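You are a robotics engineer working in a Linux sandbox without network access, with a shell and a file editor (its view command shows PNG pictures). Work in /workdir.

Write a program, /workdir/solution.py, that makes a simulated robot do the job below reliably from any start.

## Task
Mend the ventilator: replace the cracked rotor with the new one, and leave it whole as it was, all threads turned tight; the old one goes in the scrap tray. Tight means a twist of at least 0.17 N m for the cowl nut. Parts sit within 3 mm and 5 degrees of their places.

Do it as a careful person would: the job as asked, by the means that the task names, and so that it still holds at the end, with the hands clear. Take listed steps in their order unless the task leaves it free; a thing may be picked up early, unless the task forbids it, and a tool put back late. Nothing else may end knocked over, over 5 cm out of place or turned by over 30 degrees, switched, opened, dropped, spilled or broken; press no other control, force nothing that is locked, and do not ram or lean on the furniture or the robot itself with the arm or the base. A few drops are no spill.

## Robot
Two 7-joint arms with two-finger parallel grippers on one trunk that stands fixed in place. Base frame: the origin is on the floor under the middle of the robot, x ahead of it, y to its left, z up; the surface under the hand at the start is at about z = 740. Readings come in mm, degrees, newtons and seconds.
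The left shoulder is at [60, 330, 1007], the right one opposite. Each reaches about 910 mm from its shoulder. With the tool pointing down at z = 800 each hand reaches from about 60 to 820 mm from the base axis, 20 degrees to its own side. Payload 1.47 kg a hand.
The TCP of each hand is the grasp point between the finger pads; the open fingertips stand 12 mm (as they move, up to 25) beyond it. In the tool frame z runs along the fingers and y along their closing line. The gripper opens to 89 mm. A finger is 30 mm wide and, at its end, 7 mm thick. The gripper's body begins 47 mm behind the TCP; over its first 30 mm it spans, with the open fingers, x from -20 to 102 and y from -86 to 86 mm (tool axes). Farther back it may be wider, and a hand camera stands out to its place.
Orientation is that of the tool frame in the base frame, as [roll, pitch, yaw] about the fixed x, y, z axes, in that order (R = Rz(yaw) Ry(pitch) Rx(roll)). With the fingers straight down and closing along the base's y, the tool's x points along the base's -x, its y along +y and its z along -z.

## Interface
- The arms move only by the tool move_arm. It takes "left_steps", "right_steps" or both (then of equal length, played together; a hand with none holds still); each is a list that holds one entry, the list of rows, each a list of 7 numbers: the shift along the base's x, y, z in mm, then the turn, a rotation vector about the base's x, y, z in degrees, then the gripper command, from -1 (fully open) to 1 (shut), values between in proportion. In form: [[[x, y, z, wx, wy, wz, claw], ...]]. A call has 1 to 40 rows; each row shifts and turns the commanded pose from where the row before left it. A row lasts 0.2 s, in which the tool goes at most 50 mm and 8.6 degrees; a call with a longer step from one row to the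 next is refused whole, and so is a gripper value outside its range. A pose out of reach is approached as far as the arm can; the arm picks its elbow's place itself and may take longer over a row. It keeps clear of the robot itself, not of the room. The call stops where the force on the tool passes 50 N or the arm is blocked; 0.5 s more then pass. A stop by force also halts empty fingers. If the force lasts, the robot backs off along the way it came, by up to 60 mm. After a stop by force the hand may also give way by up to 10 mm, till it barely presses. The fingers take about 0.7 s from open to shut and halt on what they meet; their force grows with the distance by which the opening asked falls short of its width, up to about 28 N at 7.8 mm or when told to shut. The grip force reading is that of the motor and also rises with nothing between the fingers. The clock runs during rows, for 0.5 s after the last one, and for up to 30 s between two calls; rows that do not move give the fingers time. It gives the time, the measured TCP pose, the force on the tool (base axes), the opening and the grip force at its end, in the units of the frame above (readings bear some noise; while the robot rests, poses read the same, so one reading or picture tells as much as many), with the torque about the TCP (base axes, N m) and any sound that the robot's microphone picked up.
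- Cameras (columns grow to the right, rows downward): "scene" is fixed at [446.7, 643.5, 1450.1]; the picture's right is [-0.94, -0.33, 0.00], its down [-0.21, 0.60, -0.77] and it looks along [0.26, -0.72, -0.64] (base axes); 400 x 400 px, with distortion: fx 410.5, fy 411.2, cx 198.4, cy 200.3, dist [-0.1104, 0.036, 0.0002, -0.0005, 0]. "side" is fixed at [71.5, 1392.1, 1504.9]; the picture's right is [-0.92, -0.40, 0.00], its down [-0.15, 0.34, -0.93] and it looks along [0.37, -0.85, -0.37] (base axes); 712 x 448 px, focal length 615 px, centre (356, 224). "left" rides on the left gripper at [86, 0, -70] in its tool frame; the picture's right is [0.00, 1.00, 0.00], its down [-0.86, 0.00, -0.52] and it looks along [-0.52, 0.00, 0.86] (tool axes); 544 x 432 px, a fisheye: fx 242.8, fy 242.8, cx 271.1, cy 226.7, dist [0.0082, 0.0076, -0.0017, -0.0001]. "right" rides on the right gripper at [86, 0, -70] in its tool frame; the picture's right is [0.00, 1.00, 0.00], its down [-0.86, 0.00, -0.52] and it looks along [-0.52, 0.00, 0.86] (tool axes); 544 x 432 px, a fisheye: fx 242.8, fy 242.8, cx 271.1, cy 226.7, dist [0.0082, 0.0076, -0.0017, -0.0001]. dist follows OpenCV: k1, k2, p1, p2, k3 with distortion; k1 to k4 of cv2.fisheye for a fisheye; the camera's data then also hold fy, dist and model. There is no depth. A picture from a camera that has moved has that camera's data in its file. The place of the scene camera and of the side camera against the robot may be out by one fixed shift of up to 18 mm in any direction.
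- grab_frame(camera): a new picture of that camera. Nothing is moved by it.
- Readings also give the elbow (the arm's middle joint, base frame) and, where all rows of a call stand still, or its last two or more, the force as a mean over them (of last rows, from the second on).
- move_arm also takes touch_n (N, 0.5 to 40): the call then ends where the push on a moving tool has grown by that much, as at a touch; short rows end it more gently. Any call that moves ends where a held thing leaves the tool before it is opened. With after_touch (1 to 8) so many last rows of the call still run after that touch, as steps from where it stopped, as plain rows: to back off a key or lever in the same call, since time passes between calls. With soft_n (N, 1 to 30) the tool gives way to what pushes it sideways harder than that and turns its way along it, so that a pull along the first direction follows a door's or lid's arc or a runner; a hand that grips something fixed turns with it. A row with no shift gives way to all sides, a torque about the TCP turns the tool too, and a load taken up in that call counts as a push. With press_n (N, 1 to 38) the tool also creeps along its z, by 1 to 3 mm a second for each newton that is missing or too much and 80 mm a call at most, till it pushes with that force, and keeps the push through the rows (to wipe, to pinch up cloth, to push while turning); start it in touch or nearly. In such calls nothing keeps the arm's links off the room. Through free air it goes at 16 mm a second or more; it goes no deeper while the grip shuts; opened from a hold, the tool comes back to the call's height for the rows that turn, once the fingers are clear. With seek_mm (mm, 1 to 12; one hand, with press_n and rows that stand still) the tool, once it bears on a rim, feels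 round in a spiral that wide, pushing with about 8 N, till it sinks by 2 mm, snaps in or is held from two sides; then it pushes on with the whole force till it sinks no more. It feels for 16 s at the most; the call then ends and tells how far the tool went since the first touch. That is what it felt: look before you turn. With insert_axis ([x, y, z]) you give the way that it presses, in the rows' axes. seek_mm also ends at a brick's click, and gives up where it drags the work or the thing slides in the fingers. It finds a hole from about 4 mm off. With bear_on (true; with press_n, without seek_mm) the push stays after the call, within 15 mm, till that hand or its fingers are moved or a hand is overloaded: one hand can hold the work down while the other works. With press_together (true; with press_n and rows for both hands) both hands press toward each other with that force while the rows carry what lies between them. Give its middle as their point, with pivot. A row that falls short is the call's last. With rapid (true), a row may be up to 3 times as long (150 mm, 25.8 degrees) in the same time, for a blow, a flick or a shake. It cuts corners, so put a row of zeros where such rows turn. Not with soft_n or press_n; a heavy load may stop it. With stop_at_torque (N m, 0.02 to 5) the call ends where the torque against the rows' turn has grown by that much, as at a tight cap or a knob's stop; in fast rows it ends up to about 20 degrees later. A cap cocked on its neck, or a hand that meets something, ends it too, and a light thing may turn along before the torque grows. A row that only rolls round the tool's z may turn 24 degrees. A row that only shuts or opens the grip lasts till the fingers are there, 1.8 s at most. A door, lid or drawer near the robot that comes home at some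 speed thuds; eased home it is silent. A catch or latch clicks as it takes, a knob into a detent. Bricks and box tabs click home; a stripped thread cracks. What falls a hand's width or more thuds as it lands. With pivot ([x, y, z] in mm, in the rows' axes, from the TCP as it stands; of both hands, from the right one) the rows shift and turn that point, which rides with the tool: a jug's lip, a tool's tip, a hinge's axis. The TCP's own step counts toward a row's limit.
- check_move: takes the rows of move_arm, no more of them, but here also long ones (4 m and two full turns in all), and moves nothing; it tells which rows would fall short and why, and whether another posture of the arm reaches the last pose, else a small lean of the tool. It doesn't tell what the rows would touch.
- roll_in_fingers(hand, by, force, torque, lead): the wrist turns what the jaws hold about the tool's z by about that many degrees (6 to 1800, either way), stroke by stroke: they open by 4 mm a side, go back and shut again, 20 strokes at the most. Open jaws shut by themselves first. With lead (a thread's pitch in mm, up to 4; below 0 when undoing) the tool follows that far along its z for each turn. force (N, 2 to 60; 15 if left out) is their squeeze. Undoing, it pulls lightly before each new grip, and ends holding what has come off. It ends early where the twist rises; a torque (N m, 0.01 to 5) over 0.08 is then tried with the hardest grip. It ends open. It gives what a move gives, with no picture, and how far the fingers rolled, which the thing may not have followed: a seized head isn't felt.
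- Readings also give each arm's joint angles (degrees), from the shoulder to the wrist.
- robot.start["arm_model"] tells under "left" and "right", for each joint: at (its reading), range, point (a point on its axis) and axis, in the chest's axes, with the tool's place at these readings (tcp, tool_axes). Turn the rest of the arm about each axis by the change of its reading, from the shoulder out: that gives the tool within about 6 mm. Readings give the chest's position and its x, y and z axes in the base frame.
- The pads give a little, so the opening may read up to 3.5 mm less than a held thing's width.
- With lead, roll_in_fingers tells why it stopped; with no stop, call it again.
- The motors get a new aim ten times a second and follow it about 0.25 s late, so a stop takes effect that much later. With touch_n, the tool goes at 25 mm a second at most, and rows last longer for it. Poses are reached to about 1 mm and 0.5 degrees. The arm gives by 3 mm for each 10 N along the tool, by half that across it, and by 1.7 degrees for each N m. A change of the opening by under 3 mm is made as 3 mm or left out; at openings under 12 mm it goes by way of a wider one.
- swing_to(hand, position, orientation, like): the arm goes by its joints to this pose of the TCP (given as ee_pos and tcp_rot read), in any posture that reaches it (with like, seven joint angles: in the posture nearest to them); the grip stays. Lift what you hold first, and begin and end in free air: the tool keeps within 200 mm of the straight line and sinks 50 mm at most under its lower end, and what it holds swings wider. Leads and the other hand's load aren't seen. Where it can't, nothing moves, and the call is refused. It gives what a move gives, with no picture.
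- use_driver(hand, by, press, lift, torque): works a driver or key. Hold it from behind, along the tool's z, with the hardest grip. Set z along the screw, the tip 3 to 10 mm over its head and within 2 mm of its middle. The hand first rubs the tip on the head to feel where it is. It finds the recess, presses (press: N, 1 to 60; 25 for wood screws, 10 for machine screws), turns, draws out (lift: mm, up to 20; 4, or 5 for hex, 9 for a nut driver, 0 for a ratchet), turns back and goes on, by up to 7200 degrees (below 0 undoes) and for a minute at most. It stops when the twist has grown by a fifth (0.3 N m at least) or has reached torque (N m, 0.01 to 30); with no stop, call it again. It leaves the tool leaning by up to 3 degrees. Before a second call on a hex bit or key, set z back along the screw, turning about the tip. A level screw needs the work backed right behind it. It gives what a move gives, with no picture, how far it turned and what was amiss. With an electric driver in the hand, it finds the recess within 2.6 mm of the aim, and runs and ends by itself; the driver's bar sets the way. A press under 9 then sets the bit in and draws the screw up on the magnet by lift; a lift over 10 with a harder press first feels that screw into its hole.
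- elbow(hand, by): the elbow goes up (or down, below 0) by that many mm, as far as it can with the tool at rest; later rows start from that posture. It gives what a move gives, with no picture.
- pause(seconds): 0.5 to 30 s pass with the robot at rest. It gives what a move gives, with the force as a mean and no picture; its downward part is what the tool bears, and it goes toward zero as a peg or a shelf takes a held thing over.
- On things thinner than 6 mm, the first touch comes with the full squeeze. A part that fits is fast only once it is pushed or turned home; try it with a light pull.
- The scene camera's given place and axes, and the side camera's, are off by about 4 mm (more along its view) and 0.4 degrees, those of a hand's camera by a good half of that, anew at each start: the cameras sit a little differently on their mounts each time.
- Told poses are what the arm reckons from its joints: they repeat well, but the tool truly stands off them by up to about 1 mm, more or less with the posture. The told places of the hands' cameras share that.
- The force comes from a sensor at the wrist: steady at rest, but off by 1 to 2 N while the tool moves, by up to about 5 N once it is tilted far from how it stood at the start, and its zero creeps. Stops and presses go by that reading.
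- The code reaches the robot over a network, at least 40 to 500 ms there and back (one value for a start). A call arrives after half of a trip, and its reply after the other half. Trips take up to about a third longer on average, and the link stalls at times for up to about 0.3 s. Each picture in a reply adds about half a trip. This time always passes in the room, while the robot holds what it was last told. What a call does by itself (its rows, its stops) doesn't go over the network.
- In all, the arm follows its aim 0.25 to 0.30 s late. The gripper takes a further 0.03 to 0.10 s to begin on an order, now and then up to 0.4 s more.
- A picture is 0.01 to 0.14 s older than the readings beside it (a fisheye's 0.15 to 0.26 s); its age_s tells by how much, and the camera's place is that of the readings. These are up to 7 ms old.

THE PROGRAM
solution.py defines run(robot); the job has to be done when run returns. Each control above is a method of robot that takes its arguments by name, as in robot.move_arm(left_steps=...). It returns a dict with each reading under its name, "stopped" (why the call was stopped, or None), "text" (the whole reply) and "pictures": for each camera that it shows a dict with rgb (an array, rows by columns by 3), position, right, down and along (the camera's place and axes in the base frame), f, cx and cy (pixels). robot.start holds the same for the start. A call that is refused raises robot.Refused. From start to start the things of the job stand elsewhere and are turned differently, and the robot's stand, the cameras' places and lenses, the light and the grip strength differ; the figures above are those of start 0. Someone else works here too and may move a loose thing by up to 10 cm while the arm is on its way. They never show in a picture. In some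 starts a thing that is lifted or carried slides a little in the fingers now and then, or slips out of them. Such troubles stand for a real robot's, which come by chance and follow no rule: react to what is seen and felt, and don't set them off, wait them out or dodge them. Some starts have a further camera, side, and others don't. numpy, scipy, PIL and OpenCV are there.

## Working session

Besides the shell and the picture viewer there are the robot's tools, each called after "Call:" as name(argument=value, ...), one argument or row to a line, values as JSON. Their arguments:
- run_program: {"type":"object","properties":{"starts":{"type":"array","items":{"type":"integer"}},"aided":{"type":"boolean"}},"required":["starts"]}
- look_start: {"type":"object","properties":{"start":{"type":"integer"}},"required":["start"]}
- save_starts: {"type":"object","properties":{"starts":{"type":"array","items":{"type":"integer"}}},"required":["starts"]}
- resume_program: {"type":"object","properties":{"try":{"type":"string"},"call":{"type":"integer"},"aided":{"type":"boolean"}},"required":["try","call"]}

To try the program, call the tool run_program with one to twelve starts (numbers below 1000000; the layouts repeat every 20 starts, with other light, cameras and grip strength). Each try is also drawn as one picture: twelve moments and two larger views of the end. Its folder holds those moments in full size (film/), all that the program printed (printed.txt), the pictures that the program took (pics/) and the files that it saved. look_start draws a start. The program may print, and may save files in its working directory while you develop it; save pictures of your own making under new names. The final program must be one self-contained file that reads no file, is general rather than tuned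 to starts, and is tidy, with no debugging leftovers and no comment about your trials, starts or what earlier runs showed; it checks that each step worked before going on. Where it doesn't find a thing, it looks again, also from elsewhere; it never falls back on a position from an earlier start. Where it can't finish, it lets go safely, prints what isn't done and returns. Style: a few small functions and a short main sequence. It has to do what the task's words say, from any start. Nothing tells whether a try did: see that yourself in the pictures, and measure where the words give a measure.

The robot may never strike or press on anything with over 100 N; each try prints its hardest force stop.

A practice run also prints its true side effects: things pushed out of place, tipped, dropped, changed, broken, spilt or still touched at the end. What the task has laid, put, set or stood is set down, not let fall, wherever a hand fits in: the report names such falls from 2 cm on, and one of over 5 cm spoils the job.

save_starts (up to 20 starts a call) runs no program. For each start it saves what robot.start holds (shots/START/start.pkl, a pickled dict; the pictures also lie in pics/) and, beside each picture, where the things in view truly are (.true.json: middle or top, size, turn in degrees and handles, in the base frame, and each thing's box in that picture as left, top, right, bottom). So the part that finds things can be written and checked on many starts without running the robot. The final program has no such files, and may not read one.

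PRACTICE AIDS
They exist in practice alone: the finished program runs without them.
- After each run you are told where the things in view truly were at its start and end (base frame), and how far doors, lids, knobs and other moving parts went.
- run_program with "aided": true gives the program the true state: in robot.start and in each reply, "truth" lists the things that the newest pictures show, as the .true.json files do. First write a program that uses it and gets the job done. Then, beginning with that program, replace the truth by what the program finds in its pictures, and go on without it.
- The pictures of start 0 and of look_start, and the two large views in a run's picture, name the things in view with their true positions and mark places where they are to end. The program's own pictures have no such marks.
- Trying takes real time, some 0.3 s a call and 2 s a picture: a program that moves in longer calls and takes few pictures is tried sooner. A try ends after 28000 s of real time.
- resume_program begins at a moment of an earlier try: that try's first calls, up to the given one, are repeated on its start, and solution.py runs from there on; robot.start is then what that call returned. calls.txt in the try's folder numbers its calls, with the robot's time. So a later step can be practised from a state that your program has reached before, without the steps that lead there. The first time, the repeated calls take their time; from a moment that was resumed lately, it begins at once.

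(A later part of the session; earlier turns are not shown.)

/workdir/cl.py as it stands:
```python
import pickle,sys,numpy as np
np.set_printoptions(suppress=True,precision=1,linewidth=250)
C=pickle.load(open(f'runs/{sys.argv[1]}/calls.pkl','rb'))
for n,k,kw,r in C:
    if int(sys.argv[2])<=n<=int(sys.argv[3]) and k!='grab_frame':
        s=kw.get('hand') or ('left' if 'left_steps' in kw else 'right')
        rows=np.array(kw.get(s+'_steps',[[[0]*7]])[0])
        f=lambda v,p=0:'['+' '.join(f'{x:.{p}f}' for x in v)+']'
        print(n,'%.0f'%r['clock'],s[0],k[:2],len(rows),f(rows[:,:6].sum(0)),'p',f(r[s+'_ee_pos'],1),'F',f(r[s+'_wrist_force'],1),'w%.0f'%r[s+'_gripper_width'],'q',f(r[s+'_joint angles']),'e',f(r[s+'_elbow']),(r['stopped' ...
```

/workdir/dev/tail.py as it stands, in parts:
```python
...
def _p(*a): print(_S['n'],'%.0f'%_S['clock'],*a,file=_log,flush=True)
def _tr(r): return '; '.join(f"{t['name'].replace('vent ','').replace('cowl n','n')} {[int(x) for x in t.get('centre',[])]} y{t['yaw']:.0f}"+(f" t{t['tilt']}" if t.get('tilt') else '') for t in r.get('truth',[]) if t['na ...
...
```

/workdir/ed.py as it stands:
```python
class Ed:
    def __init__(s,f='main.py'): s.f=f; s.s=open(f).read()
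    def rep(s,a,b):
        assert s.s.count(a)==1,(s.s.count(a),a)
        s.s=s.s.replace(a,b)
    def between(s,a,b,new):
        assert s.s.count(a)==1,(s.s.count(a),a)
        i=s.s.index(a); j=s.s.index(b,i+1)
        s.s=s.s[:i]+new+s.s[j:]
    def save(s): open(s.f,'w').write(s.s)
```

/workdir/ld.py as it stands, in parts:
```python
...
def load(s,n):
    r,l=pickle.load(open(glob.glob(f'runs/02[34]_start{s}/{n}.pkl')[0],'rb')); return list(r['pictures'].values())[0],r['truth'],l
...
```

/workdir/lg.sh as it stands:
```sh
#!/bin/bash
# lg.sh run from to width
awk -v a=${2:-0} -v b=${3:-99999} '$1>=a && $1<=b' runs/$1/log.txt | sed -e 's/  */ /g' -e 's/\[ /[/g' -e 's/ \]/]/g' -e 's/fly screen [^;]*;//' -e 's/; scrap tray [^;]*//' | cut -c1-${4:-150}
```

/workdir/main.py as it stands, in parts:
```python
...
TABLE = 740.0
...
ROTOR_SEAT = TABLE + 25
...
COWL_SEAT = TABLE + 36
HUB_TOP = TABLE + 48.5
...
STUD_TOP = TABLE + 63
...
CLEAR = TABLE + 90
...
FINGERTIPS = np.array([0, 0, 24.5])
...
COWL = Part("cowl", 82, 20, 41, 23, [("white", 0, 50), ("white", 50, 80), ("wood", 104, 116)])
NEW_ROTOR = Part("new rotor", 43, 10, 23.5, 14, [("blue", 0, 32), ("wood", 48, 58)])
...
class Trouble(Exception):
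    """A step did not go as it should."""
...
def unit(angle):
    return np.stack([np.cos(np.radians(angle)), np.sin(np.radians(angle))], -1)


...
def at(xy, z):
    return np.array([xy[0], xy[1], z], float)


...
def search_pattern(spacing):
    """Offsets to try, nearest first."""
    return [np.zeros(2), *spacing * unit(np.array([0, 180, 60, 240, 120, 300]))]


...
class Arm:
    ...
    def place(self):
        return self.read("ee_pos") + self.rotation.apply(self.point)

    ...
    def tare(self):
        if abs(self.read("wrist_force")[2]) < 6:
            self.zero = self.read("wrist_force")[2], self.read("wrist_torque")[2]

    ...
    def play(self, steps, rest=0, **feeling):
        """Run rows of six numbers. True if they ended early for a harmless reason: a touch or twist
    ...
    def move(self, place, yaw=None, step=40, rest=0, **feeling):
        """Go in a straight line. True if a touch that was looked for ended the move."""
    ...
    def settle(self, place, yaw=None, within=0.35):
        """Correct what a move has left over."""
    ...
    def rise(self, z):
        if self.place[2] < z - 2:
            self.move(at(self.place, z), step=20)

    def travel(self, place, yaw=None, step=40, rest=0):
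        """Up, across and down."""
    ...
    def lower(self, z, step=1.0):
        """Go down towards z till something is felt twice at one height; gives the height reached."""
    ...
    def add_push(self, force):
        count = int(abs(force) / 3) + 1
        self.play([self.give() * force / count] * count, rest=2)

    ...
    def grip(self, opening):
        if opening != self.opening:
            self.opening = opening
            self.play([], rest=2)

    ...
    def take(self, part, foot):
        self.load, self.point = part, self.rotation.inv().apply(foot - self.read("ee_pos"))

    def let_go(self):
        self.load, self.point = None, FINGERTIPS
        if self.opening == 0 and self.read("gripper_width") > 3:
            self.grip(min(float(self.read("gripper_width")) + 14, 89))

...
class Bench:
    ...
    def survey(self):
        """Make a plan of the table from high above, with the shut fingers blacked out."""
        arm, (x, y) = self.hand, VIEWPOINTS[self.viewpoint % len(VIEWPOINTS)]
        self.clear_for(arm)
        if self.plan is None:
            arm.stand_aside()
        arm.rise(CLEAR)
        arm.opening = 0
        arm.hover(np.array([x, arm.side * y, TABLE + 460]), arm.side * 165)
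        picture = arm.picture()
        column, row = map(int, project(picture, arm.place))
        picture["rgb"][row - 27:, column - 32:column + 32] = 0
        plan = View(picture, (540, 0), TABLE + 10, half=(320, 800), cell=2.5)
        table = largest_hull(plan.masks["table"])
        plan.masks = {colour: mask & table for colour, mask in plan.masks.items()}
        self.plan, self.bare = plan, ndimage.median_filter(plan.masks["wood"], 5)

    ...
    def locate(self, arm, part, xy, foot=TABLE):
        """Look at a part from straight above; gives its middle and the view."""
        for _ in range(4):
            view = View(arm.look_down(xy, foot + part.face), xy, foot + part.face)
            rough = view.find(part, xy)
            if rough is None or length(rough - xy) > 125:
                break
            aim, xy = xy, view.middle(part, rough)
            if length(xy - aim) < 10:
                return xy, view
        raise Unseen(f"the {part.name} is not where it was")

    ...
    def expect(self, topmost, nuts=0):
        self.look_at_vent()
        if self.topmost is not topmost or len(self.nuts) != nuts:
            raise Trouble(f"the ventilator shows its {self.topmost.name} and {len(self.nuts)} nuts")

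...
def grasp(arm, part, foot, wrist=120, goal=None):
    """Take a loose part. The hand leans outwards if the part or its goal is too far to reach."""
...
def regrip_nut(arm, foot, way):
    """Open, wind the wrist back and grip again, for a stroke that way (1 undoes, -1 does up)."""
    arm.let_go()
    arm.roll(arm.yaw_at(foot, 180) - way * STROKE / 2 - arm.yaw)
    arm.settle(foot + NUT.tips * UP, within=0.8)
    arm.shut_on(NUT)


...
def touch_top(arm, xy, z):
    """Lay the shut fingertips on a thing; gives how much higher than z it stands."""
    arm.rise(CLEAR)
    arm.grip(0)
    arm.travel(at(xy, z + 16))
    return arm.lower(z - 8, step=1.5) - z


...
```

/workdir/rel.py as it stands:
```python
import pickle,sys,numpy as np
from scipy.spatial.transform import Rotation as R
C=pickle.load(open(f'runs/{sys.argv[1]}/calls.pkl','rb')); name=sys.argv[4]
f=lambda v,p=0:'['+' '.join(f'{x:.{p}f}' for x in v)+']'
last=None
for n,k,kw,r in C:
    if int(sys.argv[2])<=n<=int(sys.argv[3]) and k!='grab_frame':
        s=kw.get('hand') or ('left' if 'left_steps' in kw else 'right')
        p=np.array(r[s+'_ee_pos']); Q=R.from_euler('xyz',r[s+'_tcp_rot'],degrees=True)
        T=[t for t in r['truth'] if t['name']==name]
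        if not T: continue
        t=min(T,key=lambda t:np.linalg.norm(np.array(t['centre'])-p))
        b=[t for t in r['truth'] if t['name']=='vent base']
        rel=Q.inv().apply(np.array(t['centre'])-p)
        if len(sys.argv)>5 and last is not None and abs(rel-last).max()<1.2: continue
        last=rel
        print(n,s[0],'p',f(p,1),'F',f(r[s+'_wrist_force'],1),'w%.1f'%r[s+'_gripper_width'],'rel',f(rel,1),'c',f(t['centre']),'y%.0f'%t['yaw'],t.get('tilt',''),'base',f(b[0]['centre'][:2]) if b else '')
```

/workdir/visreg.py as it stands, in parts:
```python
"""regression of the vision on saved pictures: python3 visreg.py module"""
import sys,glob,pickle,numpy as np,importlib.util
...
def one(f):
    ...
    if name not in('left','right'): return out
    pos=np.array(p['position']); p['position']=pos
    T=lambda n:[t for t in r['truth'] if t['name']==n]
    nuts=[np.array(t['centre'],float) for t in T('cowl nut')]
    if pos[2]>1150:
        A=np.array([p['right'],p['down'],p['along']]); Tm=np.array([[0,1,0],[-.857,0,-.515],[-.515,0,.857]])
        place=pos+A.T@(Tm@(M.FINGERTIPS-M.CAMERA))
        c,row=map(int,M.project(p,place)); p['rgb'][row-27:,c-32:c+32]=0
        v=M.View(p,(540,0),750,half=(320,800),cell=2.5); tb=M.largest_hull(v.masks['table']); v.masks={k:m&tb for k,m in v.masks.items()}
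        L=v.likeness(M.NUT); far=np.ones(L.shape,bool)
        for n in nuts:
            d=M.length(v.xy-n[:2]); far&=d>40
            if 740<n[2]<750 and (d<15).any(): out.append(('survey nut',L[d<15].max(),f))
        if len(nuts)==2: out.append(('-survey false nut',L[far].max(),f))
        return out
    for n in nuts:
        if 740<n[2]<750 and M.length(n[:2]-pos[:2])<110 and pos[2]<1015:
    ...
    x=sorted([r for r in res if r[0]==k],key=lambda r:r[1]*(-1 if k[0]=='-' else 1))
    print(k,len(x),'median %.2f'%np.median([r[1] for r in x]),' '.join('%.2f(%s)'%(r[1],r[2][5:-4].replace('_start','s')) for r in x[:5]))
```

View /workdir/dev/_v.png

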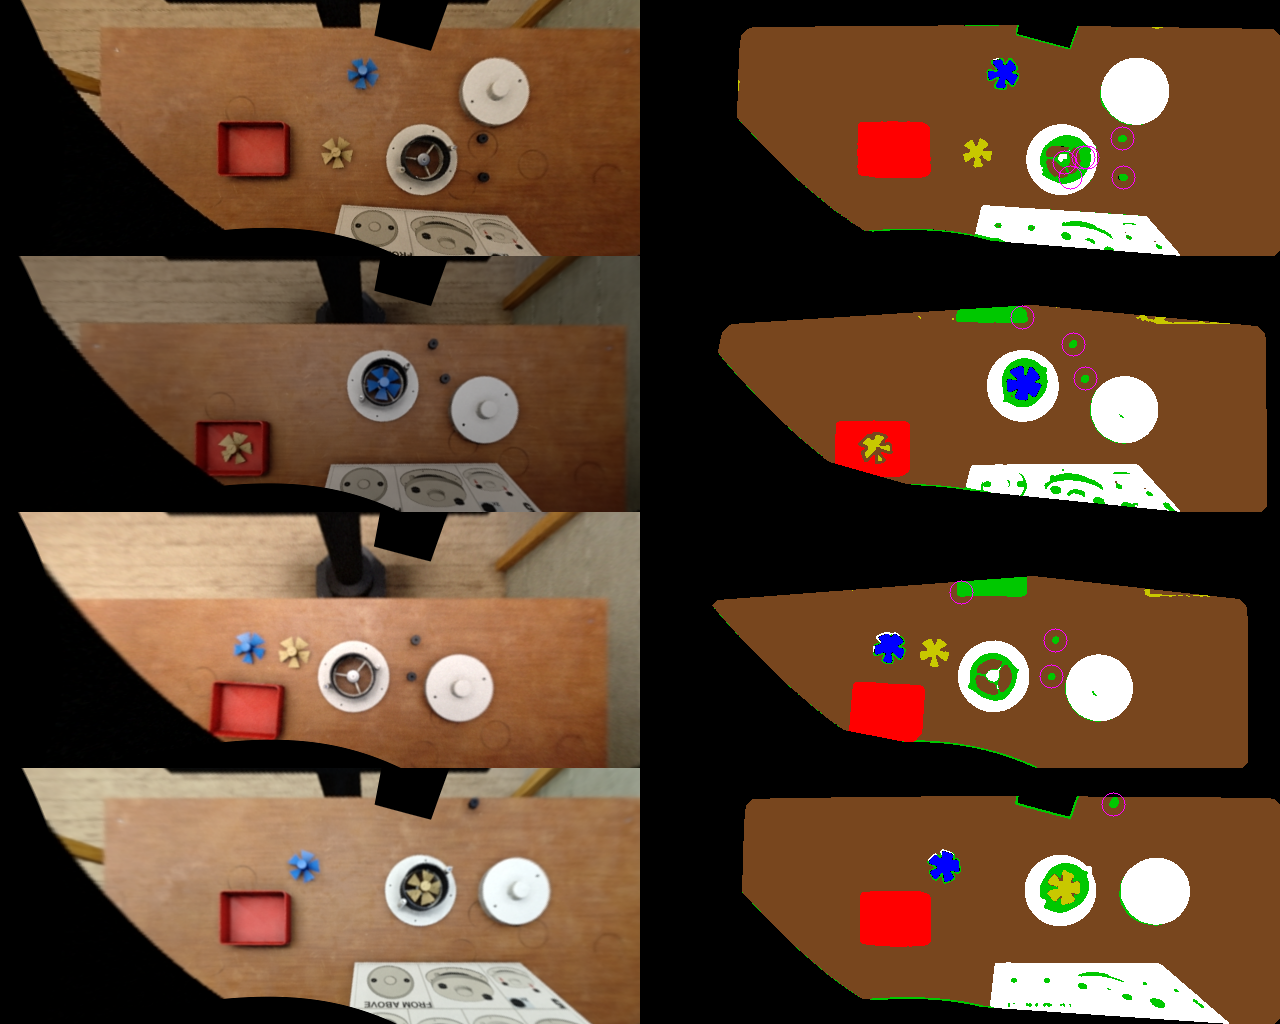

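```bash
cd /workdir && python3 - <<'EOF'
from ed import Ed
e=Ed()
e.rep('''        plan.masks = {colour: mask & table for colour, mask in plan.masks.items()}
''','''        patches = ndimage.label(ndimage.binary_opening(plan.masks["dark"]))[0]
        plan.masks["dark"] = np.bincount(patches.ravel())[patches] * plan.cell ** 2 < 2000
        plan.masks = {colour: mask & table for colour, mask in plan.masks.items()}
''')
e.rep('''"""Make a plan of the table from high above, with the shut fingers blacked out."""''',
'''"""Make a plan of the table from high above, leaving out the shut fingers and whatever is
        dark but too large for a nut."""''')
e.save()
e=Ed('visreg.py')
e.rep("v.masks={k:m&tb for k,m in v.masks.items()}","pa=M.ndimage.label(M.ndimage.binary_opening(v.masks['dark']))[0]; v.masks['dark']=np.bincount(pa.ravel())[pa]*6.25<2000; v.masks={k:m&tb for k,m in v.masks.items()}")
e.rep("    print(k,len(x)","    x=[r for r in x if not('survey' in k and '/030_' in r[2])]\n    print(k,len(x)")
e.save()
EOF
export OMP_NUM_THREADS=1 OPENBLAS_NUM_THREADS=1; python3 visreg.py main.py 2>&1 | grep survey; ./lg.sh 031_start188 320 372 230
```

```text
-survey false nut 433 median 0.21 0.45(027s143/g0063) 0.45(026s123/g0072) 0.44(026s123/g0028) 0.44(026s123/g0073) 0.43(028s163/g0028)
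survey nut 501 median 0.77 0.57(029s148/g0429) 0.59(027s141/g0169) 0.59(027s141/g0231) 0.59(027s150/g0196) 0.59(027s150/g0239)
322 594 lower left [520.58 243.9 771.2]
326 598 lower left [523.72 245.57 779.8]
329 605 lower left [522.52 245.74 780.]
333 608 lower left [522.14 243.08 779.4]
337 618 lower left [521.85 243.2 771.4]
342 623 lower left [522.53 245.31 780.]
344 627 !! [] stopped in row 10 (left hand): the held thing left the tool; the commanded pose is now the measured one base [522, 245, 771] y-53;  cowl [520, 473, 759] y-52; rotor [521, 244, 778] y42; nut [370, 320, 747] y-173; nut
344 627 TROUBLE the new rotor slipped out of the fingers ['attempt:1030', 'fit_new_rotor:914', 'feel_home:668', 'play:279'] base [522, 245, 771] y-53;  cowl [520, 473, 759] y-52; rotor [521, 244, 778] y42; nut [370, 320, 747] y-17
344 627 == press the new rotor on
350 634 locate base [522. 244.7] 0.89
350 634 vent [522. 244.7] 127.5 new rotor [] base [522, 245, 771] y-53;  cowl [520, 473, 759] y-52; rotor [521, 244, 778] y42; nut [370, 320, 747] y-173; nut [431, 390, 747] y-176; cracked rotor [595, -160, 755] y-52
354 642 lower left [522.49 244.92 789.7]
360 652 !! ['heard: snap'] 
370 667 fast True -2.5 [522.08 244.9 779.4]
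372 671 == put the cowl on
```

```bash
cd /workdir && ./lg.sh 031_start188 305 322 200; python3 rel.py 031_start188 312 345 rotor; python3 cl.py 031_start188 316 345 40 | cut -c1-220
```

```text
308 570 lower left [521.78 244.63 771.3]
312 574 lower left [524.48 244.03 779.9]
315 581 lower left [523.23 243.95 780.]
319 587 lower left [520.99 243.47 771.4]
322 594 lower left [520.58 243.9 771.2]
312 l p [524.9 243.7 818.5] F [0.1 -0.9 0.7] w22.4 rel [0.2 1.0 31.5] c [524 243 787] y41 0 base [523 244]
313 l p [524.8 243.6 818.5] F [0.7 -0.9 3.3] w22.4 rel [0.1 0.9 31.5] c [524 243 787] y41 0 base [523 244]
314 l p [524.5 243.8 818.6] F [-0.9 0.4 5.0] w22.4 rel [0.5 0.6 31.6] c [524 243 787] y41 0 base [523 244]
315 l p [523.7 243.8 818.6] F [-0.4 -1.2 0.8] w22.4 rel [0.3 0.7 31.6] c [523 243 787] y41 0 base [523 244]
316 l p [524.0 243.8 818.8] F [-0.1 -0.7 0.9] w22.4 rel [0.6 0.5 31.8] c [524 243 787] y41 0 base [523 244]
317 l p [522.1 243.7 817.8] F [0.6 -0.5 1.0] w22.4 rel [0.0 1.4 31.8] c [521 243 786] y41 1 base [523 244]
318 l p [521.0 243.2 810.0] F [0.4 -0.8 0.5] w22.4 rel [0.2 0.1 32.0] c [521 243 778] y41 1 base [522 244]
319 l p [521.2 243.1 810.0] F [0.7 -0.5 0.8] w22.4 rel [0.9 0.7 32.0] c [521 242 778] y41 1 base [522 244]
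320 l p [520.9 243.4 809.9] F [0.7 -0.7 3.7] w22.4 rel [0.3 0.2 31.9] c [521 243 778] y41 0 base [522 244]
321 l p [521.0 243.5 809.8] F [0.4 -0.8 4.1] w22.4 rel [-0.1 1.0 31.8] c [520 243 778] y41 0 base [522 244]
322 l p [520.9 243.6 809.8] F [1.3 -0.6 0.4] w22.4 rel [0.1 1.0 31.8] c [520 243 778] y41 0 base [522 244]
323 l p [520.6 243.4 818.0] F [0.3 -0.9 0.4] w22.4 rel [0.1 0.6 32.0] c [520 243 786] y41 0 base [521 244]
324 l p [524.3 245.3 818.4] F [-0.4 -0.9 1.6] w22.4 rel [0.1 0.6 31.4] c [524 245 787] y41 0 base [522 244]
325 l p [524.5 245.4 818.4] F [-0.2 -0.3 3.3] w22.4 rel [0.1 0.5 31.4] c [524 245 787] y41 0 base [522 244]
326 l p [524.1 245.3 818.4] F [0.1 -0.9 1.0] w22.4 rel [-0.3 0.9 31.4] c [523 245 787] y41 0 base [522 244]
327 l p [524.2 245.1 818.4] F [0.1 0.0 3.9] w22.4 rel [0.4 1.5 31.4] c [523 244 787] y41 0 base [522 244]
328 l p [523.3 245.2 818.6] F [-0.7 -0.4 5.0] w22.4 rel [0.6 1.6 31.6] c [522 244 787] y41 0 base [522 244]
329 l p [523.0 245.3 818.6] F [0.1 -0.7 1.1] w22.4 rel [-0.1 0.9 31.6] c [522 245 787] y41 0 base [522 244]
330 l p [523.0 245.2 818.6] F [0.6 -0.8 0.2] w22.4 rel [0.9 0.7 31.6] c [523 244 787] y41 0 base [522 244]
331 l p [522.4 242.7 818.0] F [0.5 0.0 0.8] w22.4 rel [0.6 0.5 32.0] c [522 242 786] y41 1 base [522 244]
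332 l p [522.2 242.5 818.3] F [0.2 -0.6 0.7] w22.4 rel [0.3 0.5 32.3] c [522 242 786] y41 0 base [522 243]
333 l p [522.2 242.7 818.0] F [0.6 -1.0 0.5] w22.4 rel [0.5 0.6 32.0] c [522 242 786] y41 0 base [522 243]
334 l p [522.1 242.7 818.0] F [0.3 0.0 3.8] w22.4 rel [0.5 0.7 32.0] c [522 242 786] y41 1 base [522 243]
335 l p [521.4 242.9 816.2] F [0.5 -0.8 -0.1] w22.4 rel [0.6 0.8 31.2] c [521 242 785] y41 1 base [522 243]
336 l p [521.7 242.9 810.0] F [0.2 -0.6 0.8] w22.4 rel [0.4 1.1 31.0] c [521 242 779] y41 1 base [522 243]
337 l p [522.0 242.8 810.0] F [0.1 -0.8 0.5] w22.4 rel [0.2 1.3 32.0] c [521 242 778] y41 1 base [522 243]
338 l p [521.6 242.9 818.1] F [0.2 -1.0 -0.1] w22.4 rel [0.5 1.0 32.1] c [521 242 786] y41 1 base [522 243]
339 l p [522.8 244.3 818.4] F [-0.2 -1.6 2.1] w22.4 rel [-0.2 0.8 31.4] c [522 244 787] y41 1 base [522 244]
340 l p [522.1 245.5 818.6] F [0.5 -1.1 0.9] w22.4 rel [-0.2 1.2 31.6] c [521 245 787] y41 0 base [522 244]
341 l p [522.8 245.0 818.6] F [-0.2 -0.4 2.4] w22.4 rel [0.5 1.2 31.6] c [522 244 787] y40 1 base [522 244]
342 l p [522.7 245.0 818.6] F [0.4 -0.9 1.0] w22.4 rel [0.5 1.1 31.6] c [522 244 787] y41 0 base [522 244]
343 l p [522.9 244.8 818.6] F [1.3 -0.9 2.7] w22.4 rel [0.4 1.3 31.6] c [522 244 787] y41 1 base [522 244]
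344 l p [522.0 245.6 816.1] F [0.3 -0.5 0.3] w0.0 rel [1.3 1.2 38.1] c [521 244 778] y42 0 base [522 245]
345 l p [521.6 245.5 854.8] F [0.5 -0.9 0.2] w0.0 rel [1.3 0.8 76.8] c [521 244 778] y42 0 base [522 245]
316 582 l mo 1 [-0 -0 -0 0 -0 0] p [524.0 243.8 818.8] F [-0.1 -0.7 0.9] w22 q [-7 14 18 127 -7 40 -45] e [180 329 1280] 
317 582 l mo 1 [-2 0 -1 0 0 -0] p [522.1 243.7 817.8] F [0.6 -0.5 1.0] w22 q [-7 14 18 128 -7 39 -45] e [179 329 1280] 
318 586 l mo 24 [0 0 -16 0 0 0] p [521.0 243.2 810.0] F [0.4 -0.8 0.5] w22 q [-7 15 18 128 -7 38 -45] e [183 329 1278] nd): the force
319 587 l mo 13 [0 0 -8 0 0 0] p [521.2 243.1 810.0] F [0.7 -0.5 0.8] w22 q [-7 15 18 128 -7 38 -45] e [183 329 1278] d): the force 
320 588 l mo 4 [-1 0 -2 0 0 0] p [520.9 243.4 809.9] F [0.7 -0.7 3.7] w22 q [-7 14 18 128 -7 38 -45] e [183 329 1278] 
321 592 l mo 16 [0 0 0 0 0 0] p [521.0 243.5 809.8] F [0.4 -0.8 4.1] w22 q [-7 15 17 128 -7 38 -45] e [184 329 1278] 
322 594 l mo 12 [0 0 -8 0 0 0] p [520.9 243.6 809.8] F [1.3 -0.6 0.4] w22 q [-7 15 17 128 -7 38 -45] e [184 329 1278] d): the force 
323 595 l mo 3 [-0 -0 8 0 -0 0] p [520.6 243.4 818.0] F [0.3 -0.9 0.4] w22 q [-7 14 18 128 -6 40 -46] e [178 328 1280] 
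324 596 l mo 1 [4 2 0 0 -0 0] p [524.3 245.3 818.4] F [-0.4 -0.9 1.6] w22 q [-7 14 17 127 -7 40 -45] e [179 328 1280] 
325 597 l mo 1 [0 -0 -0 -0 0 0] p [524.5 245.4 818.4] F [-0.2 -0.3 3.3] w22 q [-7 14 17 127 -6 40 -45] e [181 329 1279] 
326 598 l mo 25 [0 0 -17 0 0 0] p [524.1 245.3 818.4] F [0.1 -0.9 1.0] w22 q [-7 14 17 127 -6 40 -45] e [180 329 1279] d): the force 
327 600 l mo 4 [-1 0 -2 0 0 0] p [524.2 245.1 818.4] F [0.1 0.0 3.9] w22 q [-7 14 17 127 -6 40 -45] e [180 329 1279] 
328 604 l mo 16 [0 0 0 0 0 0] p [523.3 245.2 818.6] F [-0.7 -0.4 5.0] w22 q [-6 14 17 127 -6 40 -46] e [180 328 1279] 
329 605 l mo 25 [0 0 -17 0 0 0] p [523.0 245.3 818.6] F [0.1 -0.7 1.1] w22 q [-6 14 17 127 -6 40 -46] e [180 328 1279] d): the force 
330 606 l mo 1 [-0 0 -0 -0 -0 0] p [523.0 245.2 818.6] F [0.6 -0.8 0.2] w22 q [-6 14 17 128 -6 39 -46] e [178 328 1280] 
331 606 l mo 1 [-0 -3 -0 0 0 0] p [522.4 242.7 818.0] F [0.5 0.0 0.8] w22 q [-6 14 17 127 -6 40 -45] e [180 327 1279] 
332 607 l mo 1 [0 -0 0 -0 -0 0] p [522.2 242.5 818.3] F [0.2 -0.6 0.7] w22 q [-6 14 17 128 -6 39 -45] e [178 327 1280] 
333 608 l mo 24 [0 0 -17 0 0 0] p [522.2 242.7 818.0] F [0.6 -1.0 0.5] w22 q [-6 14 17 128 -6 39 -45] e [179 327 1280] d): the force 
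334 610 l mo 4 [-1 0 -2 0 0 0] p [522.1 242.7 818.0] F [0.3 0.0 3.8] w22 q [-6 14 17 128 -6 39 -45] e [178 327 1280] 
335 614 l mo 16 [0 0 0 0 0 0] p [521.4 242.9 816.2] F [0.5 -0.8 -0.1] w22 q [-6 14 16 128 -6 39 -45] e [179 327 1280] 
336 617 l mo 21 [0 0 -15 0 0 0] p [521.7 242.9 810.0] F [0.2 -0.6 0.8] w22 q [-6 14 16 128 -7 38 -45] e [183 327 1278] nd): the force
337 618 l mo 13 [0 0 -8 0 0 0] p [522.0 242.8 810.0] F [0.1 -0.8 0.5] w22 q [-6 14 16 128 -7 38 -45] e [183 327 1278] d): the force 
338 619 l mo 3 [0 0 8 0 0 0] p [521.6 242.9 818.1] F [0.2 -1.0 -0.1] w22 q [-6 14 17 128 -6 39 -45] e [178 327 1280] 
339 620 l mo 1 [1 2 0 0 0 -0] p [522.8 244.3 818.4] F [-0.2 -1.6 2.1] w22 q [-6 14 17 128 -6 40 -46] e [179 327 1280] 
340 621 l mo 1 [-0 1 -0 0 0 -0] p [522.1 245.5 818.6] F [0.5 -1.1 0.9] w22 q [-6 13 17 128 -6 40 -46] e [178 328 1280] 
341 622 l mo 1 [0 -0 -0 0 0 0] p [522.8 245.0 818.6] F [-0.2 -0.4 2.4] w22 q [-6 14 17 128 -6 40 -46] e [179 327 1280] 
342 623 l mo 25 [0 0 -17 0 0 0] p [522.7 245.0 818.6] F [0.4 -0.9 1.0] w22 q [-6 14 17 128 -6 40 -46] e [178 327 1280] d): the force 
343 625 l mo 4 [-1 0 -2 0 0 0] p [522.9 244.8 818.6] F [1.3 -0.9 2.7] w22 q [-6 14 16 127 -6 40 -45] e [179 327 1280] 
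344 627 l mo 16 [0 0 0 0 0 0] p [522.0 245.6 816.1] F [0.3 -0.5 0.3] w0 q [-7 14 17 127 -6 40 -54] e [181 329 1279] nd): the held 
345 628 l mo 2 [-0 0 38 0 -0 0] p [521.6 245.5 854.8] F [0.5 -0.9 0.2] w0 q [-8 9 18 126 -4 46 -56] e [158 326 1288] 
```

```bash
cd /workdir && ./lg.sh 031_start188 288 308 160; python3 rel.py 031_start188 295 311 rotor; python3 cl.py 031_start188 296 305 40 | cut -c1-100
```

```text
291 540 take new rotor [470.3 -9.18 740.] [-0.42 0. 38.2]
296 552 lower left [527.47 244.38 775.9]
296 552 take new rotor [527.47 244.38 775.5] [-0.42 -0. 38.6]
304 562 lower left [522.72 244.66 774.2]
308 570 lower left [521.78 244.63 771.3]
295 l p [527.6 244.1 814.1] F [0.2 -1.0 0.6] w23.2 rel [0.6 1.0 27.1] c [527 243 787] y45 0 base [523 245]
296 l p [527.7 244.1 814.1] F [0.1 -1.1 0.6] w23.2 rel [0.6 1.1 27.1] c [527 243 787] y45 0 base [523 245]
297 l p [527.4 243.9 818.1] F [0.4 -1.1 0.1] w23.2 rel [0.5 0.7 27.1] c [527 243 791] y45 0 base [523 245]
298 l p [522.7 243.7 818.1] F [0.5 -1.7 0.3] w23.2 rel [0.4 1.1 27.1] c [522 243 791] y45 1 base [523 245]
299 l p [522.9 243.7 818.0] F [0.5 -1.0 0.4] w23.2 rel [0.2 1.2 27.0] c [522 243 791] y45 1 base [523 245]
300 l p [524.7 243.6 817.8] F [0.5 -1.5 0.6] w23.2 rel [-0.0 0.8 26.8] c [524 243 791] y45 0 base [523 245]
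301 l p [523.4 243.7 818.9] F [0.3 -0.9 0.2] w23.2 rel [0.5 0.8 26.9] c [523 243 792] y45 1 base [523 245]
302 l p [523.2 244.1 817.8] F [0.2 -0.8 0.6] w23.2 rel [0.9 0.8 26.8] c [523 243 791] y45 0 base [523 245]
303 l p [522.9 244.2 812.8] F [0.3 -0.8 0.9] w23.2 rel [-0.2 0.9 26.8] c [522 244 786] y45 1 base [523 245]
304 l p [522.9 244.2 812.8] F [0.2 -0.9 0.5] w23.2 rel [-0.2 0.9 26.8] c [522 244 786] y45 1 base [523 245]
305 l p [522.3 243.6 810.4] F [0.2 -0.4 0.3] w23.2 rel [-0.1 1.3 26.4] c [521 243 784] y45 0 base [522 244]
306 l p [522.0 244.5 810.4] F [0.2 -0.9 0.3] w22.4 rel [0.0 1.0 31.4] c [521 244 779] y41 0 base [522 244]
307 l p [522.0 244.4 809.9] F [0.0 -0.8 0.7] w22.4 rel [-0.1 0.9 31.9] c [521 244 778] y41 0 base [522 244]
308 l p [522.2 244.3 809.9] F [0.1 -1.0 0.8] w22.4 rel [1.1 0.6 31.9] c [522 243 778] y41 0 base [522 244]
309 l p [522.2 244.1 818.0] F [0.1 -0.9 0.1] w22.4 rel [0.0 0.3 32.0] c [522 244 786] y41 1 base [522 244]
310 l p [524.8 244.4 818.6] F [-0.1 -0.8 1.2] w22.4 rel [0.0 1.0 31.6] c [524 244 787] y41 0 base [523 244]
311 l p [525.2 243.8 818.5] F [-0.4 -0.3 2.6] w22.4 rel [0.7 0.4 31.5] c [525 243 787] y41 0 base [523 244]
296 552 l mo 6 [0 0 -8 0 0 0] p [527.7 244.1 814.1] F [0.1 -1.1 0.6] w23 q [-8 15 19 126 -7 39 -45] 
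297 554 l mo 2 [0 -0 4 0 0 0] p [527.4 243.9 818.1] F [0.4 -1.1 0.1] w23 q [-8 15 19 126 -7 40 -45] 
298 554 l mo 1 [-4 -0 0 0 0 -0] p [522.7 243.7 818.1] F [0.5 -1.7 0.3] w23 q [-8 14 19 127 -8 40 -45
299 555 l mo 1 [0 0 0 -0 0 0] p [522.9 243.7 818.0] F [0.5 -1.0 0.4] w23 q [-8 14 19 127 -7 40 -45] 
300 556 l mo 1 [0 0 0 -0 0 0] p [524.7 243.6 817.8] F [0.5 -1.5 0.6] w23 q [-8 14 19 127 -6 40 -46] 
301 557 l mo 1 [-1 0 0 0 -0 0] p [523.4 243.7 818.9] F [0.3 -0.9 0.2] w23 q [-8 14 19 127 -7 40 -44]
302 558 l mo 1 [0 0 -1 -0 0 -0] p [523.2 244.1 817.8] F [0.2 -0.8 0.6] w23 q [-8 14 19 127 -7 40 -45
303 561 l mo 24 [0 0 -16 0 0 0] p [522.9 244.2 812.8] F [0.3 -0.8 0.9] w23 q [-8 14 19 128 -8 39 -44
304 562 l mo 17 [0 0 -11 0 0 0] p [522.9 244.2 812.8] F [0.2 -0.9 0.5] w23 q [-8 14 19 128 -8 39 -45
305 563 l mo 4 [-1 0 -2 0 0 0] p [522.3 243.6 810.4] F [0.2 -0.4 0.3] w23 q [-8 15 19 128 -7 39 -45]
```

```bash
cd /workdir && python3 - <<'EOF'
from ed import Ed
e=Ed()
e.between('def feel_home(','def regrip_nut(','''def perch_on_pins(arm, xy, yaw, perch):
    """Rest the part in the hand on top of its pins to learn its height: it may have slid."""
    arm.travel(at(xy + [4, 0], STUD_TOP + 4), yaw, step=30)
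    if not -6 < arm.lower(perch - 8, step=1.5) - perch < 18:
        raise Trouble(f"the {arm.load.name} did not find its pins")
    arm.take(arm.load, at(arm.place, perch))
    arm.move(at(arm.place, perch + 4), step=3)


def feel_home(arm, xy, yaw, perch, seat, sway):
    """Lower the part in the hand onto its pins, swaying it here and there till it sinks."""
    for offset in search_pattern(1.5):
        perch_on_pins(arm, xy, yaw, perch)
        arm.settle(at(xy + offset, perch + 4), yaw)
        if arm.lower(seat - 4, step=0.7) > seat + 3:
            arm.add_push(4)
            arm.play([[0, 0, 0, 0, 0, way * sway / 4] for way in np.repeat([1, -1, -1, 1], 4)])
            arm.lower(seat - 4, step=0.7)
        if arm.place[2] < seat + 3:
            return arm.let_go()
        arm.move(at(arm.place, perch + 10), step=3)
    raise Trouble(f"the {arm.load.name} does not go on")


''')
e.between('def press_home(','    arm.tare()\n    for force','''def touch_seated(bench, part, seat, top):
    """Lay the fingertips on a part that was put on. One that lies askew is taken up again."""
    arm = bench.hand
    proud = touch_top(arm, bench.vent, top)
    if abs(proud) > 4:
        xy = bench.locate(arm, part._replace(rings=part.rings[:-1]), bench.vent, seat)[0]
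        grasp(arm, part, at(xy, seat + proud - 2))
        raise Trouble(f"the {part.name} lay askew")


def press_home(bench):
    """Push the new rotor down its spindle till it snaps, and try it with a pull."""
    arm = bench.hand
    touch_seated(bench, NEW_ROTOR, ROTOR_SEAT, HUB_TOP)
''')
e.rep('at(xy, ROTOR_SEAT), arm.yaw)','at(bench.vent, ROTOR_SEAT), arm.yaw)')
e.rep('    press_home(arm, bench.vent)','    press_home(bench)')
e.rep('''COWL_SEAT, sway=6)
    bench.expect(COWL)
''','''COWL_SEAT, sway=6)
    bench.expect(COWL)
    touch_seated(bench, COWL, COWL_SEAT, KNOB_TOP)
''')
e.rep('CLEAR = TABLE + 90\n','KNOB_TOP = TABLE + 74\nCLEAR = TABLE + 90\n')
e.save()
EOF
cat dev/exp_drop.py; ls dev; python3 - <<'EOF'
import pickle
r=pickle.load(open('/workdir/runs/031_start188/g0010.pkl','rb'))
for t in r['truth']: print({k:v for k,v in t.items() if k!='box'})
EOF
grep -n "==" runs/031_start188/log.txt runs/031_start184/log.txt | cut -c1-100
```

```text
def _t(bench):
    arm=bench.hand; rng=np.random.default_rng(int(bench.vent[0]*100))
    for k in range(5):
        for part,name,idx in ((NUT,'cowl nut',0),(NUT,'cowl nut',1),(NEW_ROTOR,'rotor',0),(COWL,'vent cowl',0)):
            if part is COWL and k>1: continue
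            try:
                bench.make_safe(); bench.survey()
                get=lambda:[t for t in _S['last']['truth'] if t['name']==name][idx]
                t=get()
                if t['tilt']>10 or arm.spare_reach(np.array(t['centre']))<0: continue
                xy,_=pick_up(bench,arm,part,np.array(t['centre'][:2]))
                goal=bench.free_spot(part,xy+80*unit(rng.uniform(0,360)))
                arm.rise(CLEAR); d=unit(rng.uniform(0,360))
                arm.move(at(goal-75*d,CLEAR))
                rows=[[*map(float,(28*d).round(1)),0,0,0,0,1 if i<2 else 1-2*(part.width+12)/89] for i in range(5)]
                arm.load=None; arm.point=FINGERTIPS; arm.opening=part.width+12
                arm.note(arm.robot.move_arm(left_steps=[rows])); arm.play([],rest=8)
                t=get(); _p('DROP',name,np.array(t['centre'][:2])-goal,t['centre'][2],t['tilt'],_S['last']['text'].count('heard'))
                if t['tilt']>10: arm.look_down(np.array(t['centre'][:2]),TABLE+10); _p('PIC',name,t)
            except (Trouble,IndexError) as t: _p('oops',t)
STEPS=STEPS[:3]+[('test',_t)]
_v.png
exp_drop.py
exp_kick.py
main_v2.py
main_v3.py
main_v4.py
main_v4b.py
nutstat.pkl
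tail.py
{'name': 'vent base', 'centre': [523.0, 249.0, 771.0], 'size': [180.0, 180.0, 63.0], 'yaw': -136.0, 'tilt': 0, 'foot_top_z': [740.0, 803.0]}
{'name': 'fly screen', 'centre': [523.0, 249.0, 768.0], 'size': [107.0, 107.0, 45.0], 'yaw': -136.0, 'tilt': 0, 'foot_top_z': [746.0, 791.0]}
{'name': 'vent cowl', 'centre': [523.0, 249.0, 795.0], 'size': [164.0, 164.0, 38.0], 'yaw': -136.0, 'tilt': 0, 'foot_top_z': [776.0, 814.0]}
{'name': 'rotor', 'centre': [469.0, -9.0, 751.0], 'size': [78.0, 82.0, 23.0], 'yaw': 15.0, 'tilt': 0, 'foot_top_z': [740.0, 763.0]}
{'name': 'cowl nut', 'centre': [569.0, 294.0, 803.0], 'size': [24.0, 24.0, 15.0], 'yaw': -136.0, 'tilt': 0, 'foot_top_z': [796.0, 811.0]}
{'name': 'cowl nut', 'centre': [477.0, 205.0, 803.0], 'size': [24.0, 24.0, 15.0], 'yaw': -136.0, 'tilt': 0, 'foot_top_z': [796.0, 811.0]}
{'name': 'scrap', 'top': [595.0, -160.0, 744.0], 'size': [154.0, 124.0], 'yaw': -90.0}
{'name': 'vent leaflet', 'centre': [803.0, 293.0, 873.0], 'size': [420.0, 193.0, 265.0], 'yaw': -90.0, 'tilt': 0, 'foot_top_z': [740.0, 1005.0]}
runs/031_start188/log.txt:1:0 0 == line up the ventilator
runs/031_start188/log.txt:9:26 42 == take off the nuts
runs/031_start188/log.txt:46:180 358 == take off the cowl
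runs/031_start188/log.txt:54:201 390 == pull the cracked rotor
runs/031_start188/log.txt:66:248 478 == put the cracked rotor in the scrap tray
runs/031_start188/log.txt:76:276 518 == press the new rotor on
runs/031_start188/log.txt:97:344 627 == press the new rotor on
runs/031_start188/log.txt:103:372 671 == put the cowl on
runs/031_start188/log.txt:109:384 687 == put the cowl on
runs/031_start188/log.txt:120:415 734 == screw the nuts on tight
runs/031_start188/log.txt:210:630 1175 == put the ventilator back as it stood
runs/031_start188/log.txt:219:662 1224 == clear the hands
runs/031_start184/log.txt:1:0 0 == line up the ventilator
runs/031_start184/log.txt:9:26 40 == take off the nuts
runs/031_start184/log.txt:46:172 330 == take off the cowl
runs/031_start184/log.txt:54:195 364 == pull the cracked rotor
runs/031_start184/log.txt:66:243 448 == put the cracked rotor in the scrap tray
runs/031_start184/log.txt:76:269 488 == press the new rotor on
runs/031_start184/log.txt:91:321 569 == put the cowl on
runs/031_start184/log.txt:102:352 612 == screw the nuts on tight
runs/031_start184/log.txt:174:561 1031 == put the ventilator back as it stood
runs/031_start184/log.txt:182:597 1083 == clear the hands
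```

```bash
cd /workdir && cat > dev/exp_drop2.py <<'EOF'
_left={'new rotor':3,'cowl':3,'cowl nut':1}
_rng=[None]
def _drop(arm,place,yaw):
    if _rng[0] is None: _rng[0]=np.random.default_rng(int(place[0]*100))
    part=arm.load
    if _left[part.name]>0:
        _left[part.name]-=1
        off=np.r_[_rng[0].uniform(0,5)*unit(_rng[0].uniform(0,360)),_rng[0].choice([1,4,12,25])]
        arm.travel(at(place+off,CLEAR),yaw,step=30); arm.move(place+off,yaw,step=5,touch_n=3)
        arm.load=None; arm.point=FINGERTIPS; arm.grip(89); arm.rise(CLEAR+20); arm.play([],rest=5)
        _p('DROP',part.name,off,_tr(_S['last']))
        raise Trouble('faked drop')
_fh=feel_home
def feel_home(arm,xy,yaw,perch,seat,sway):
    _drop(arm,at(xy,perch),yaw); return _fh(arm,xy,yaw,perch,seat,sway)
_st=start_thread
def start_thread(arm,stud):
    _drop(arm,at(stud,STUD_TOP),arm.yaw); return _st(arm,stud)
EOF
sed 's/for _ in range(4):/for _ in range(9):/' dev/tail.py > dev/_t.py; cat main.py dev/_t.py dev/exp_drop2.py > solution.py && python3 -c "import solution" && rm -f log.txt
```

```text
(no output)
```

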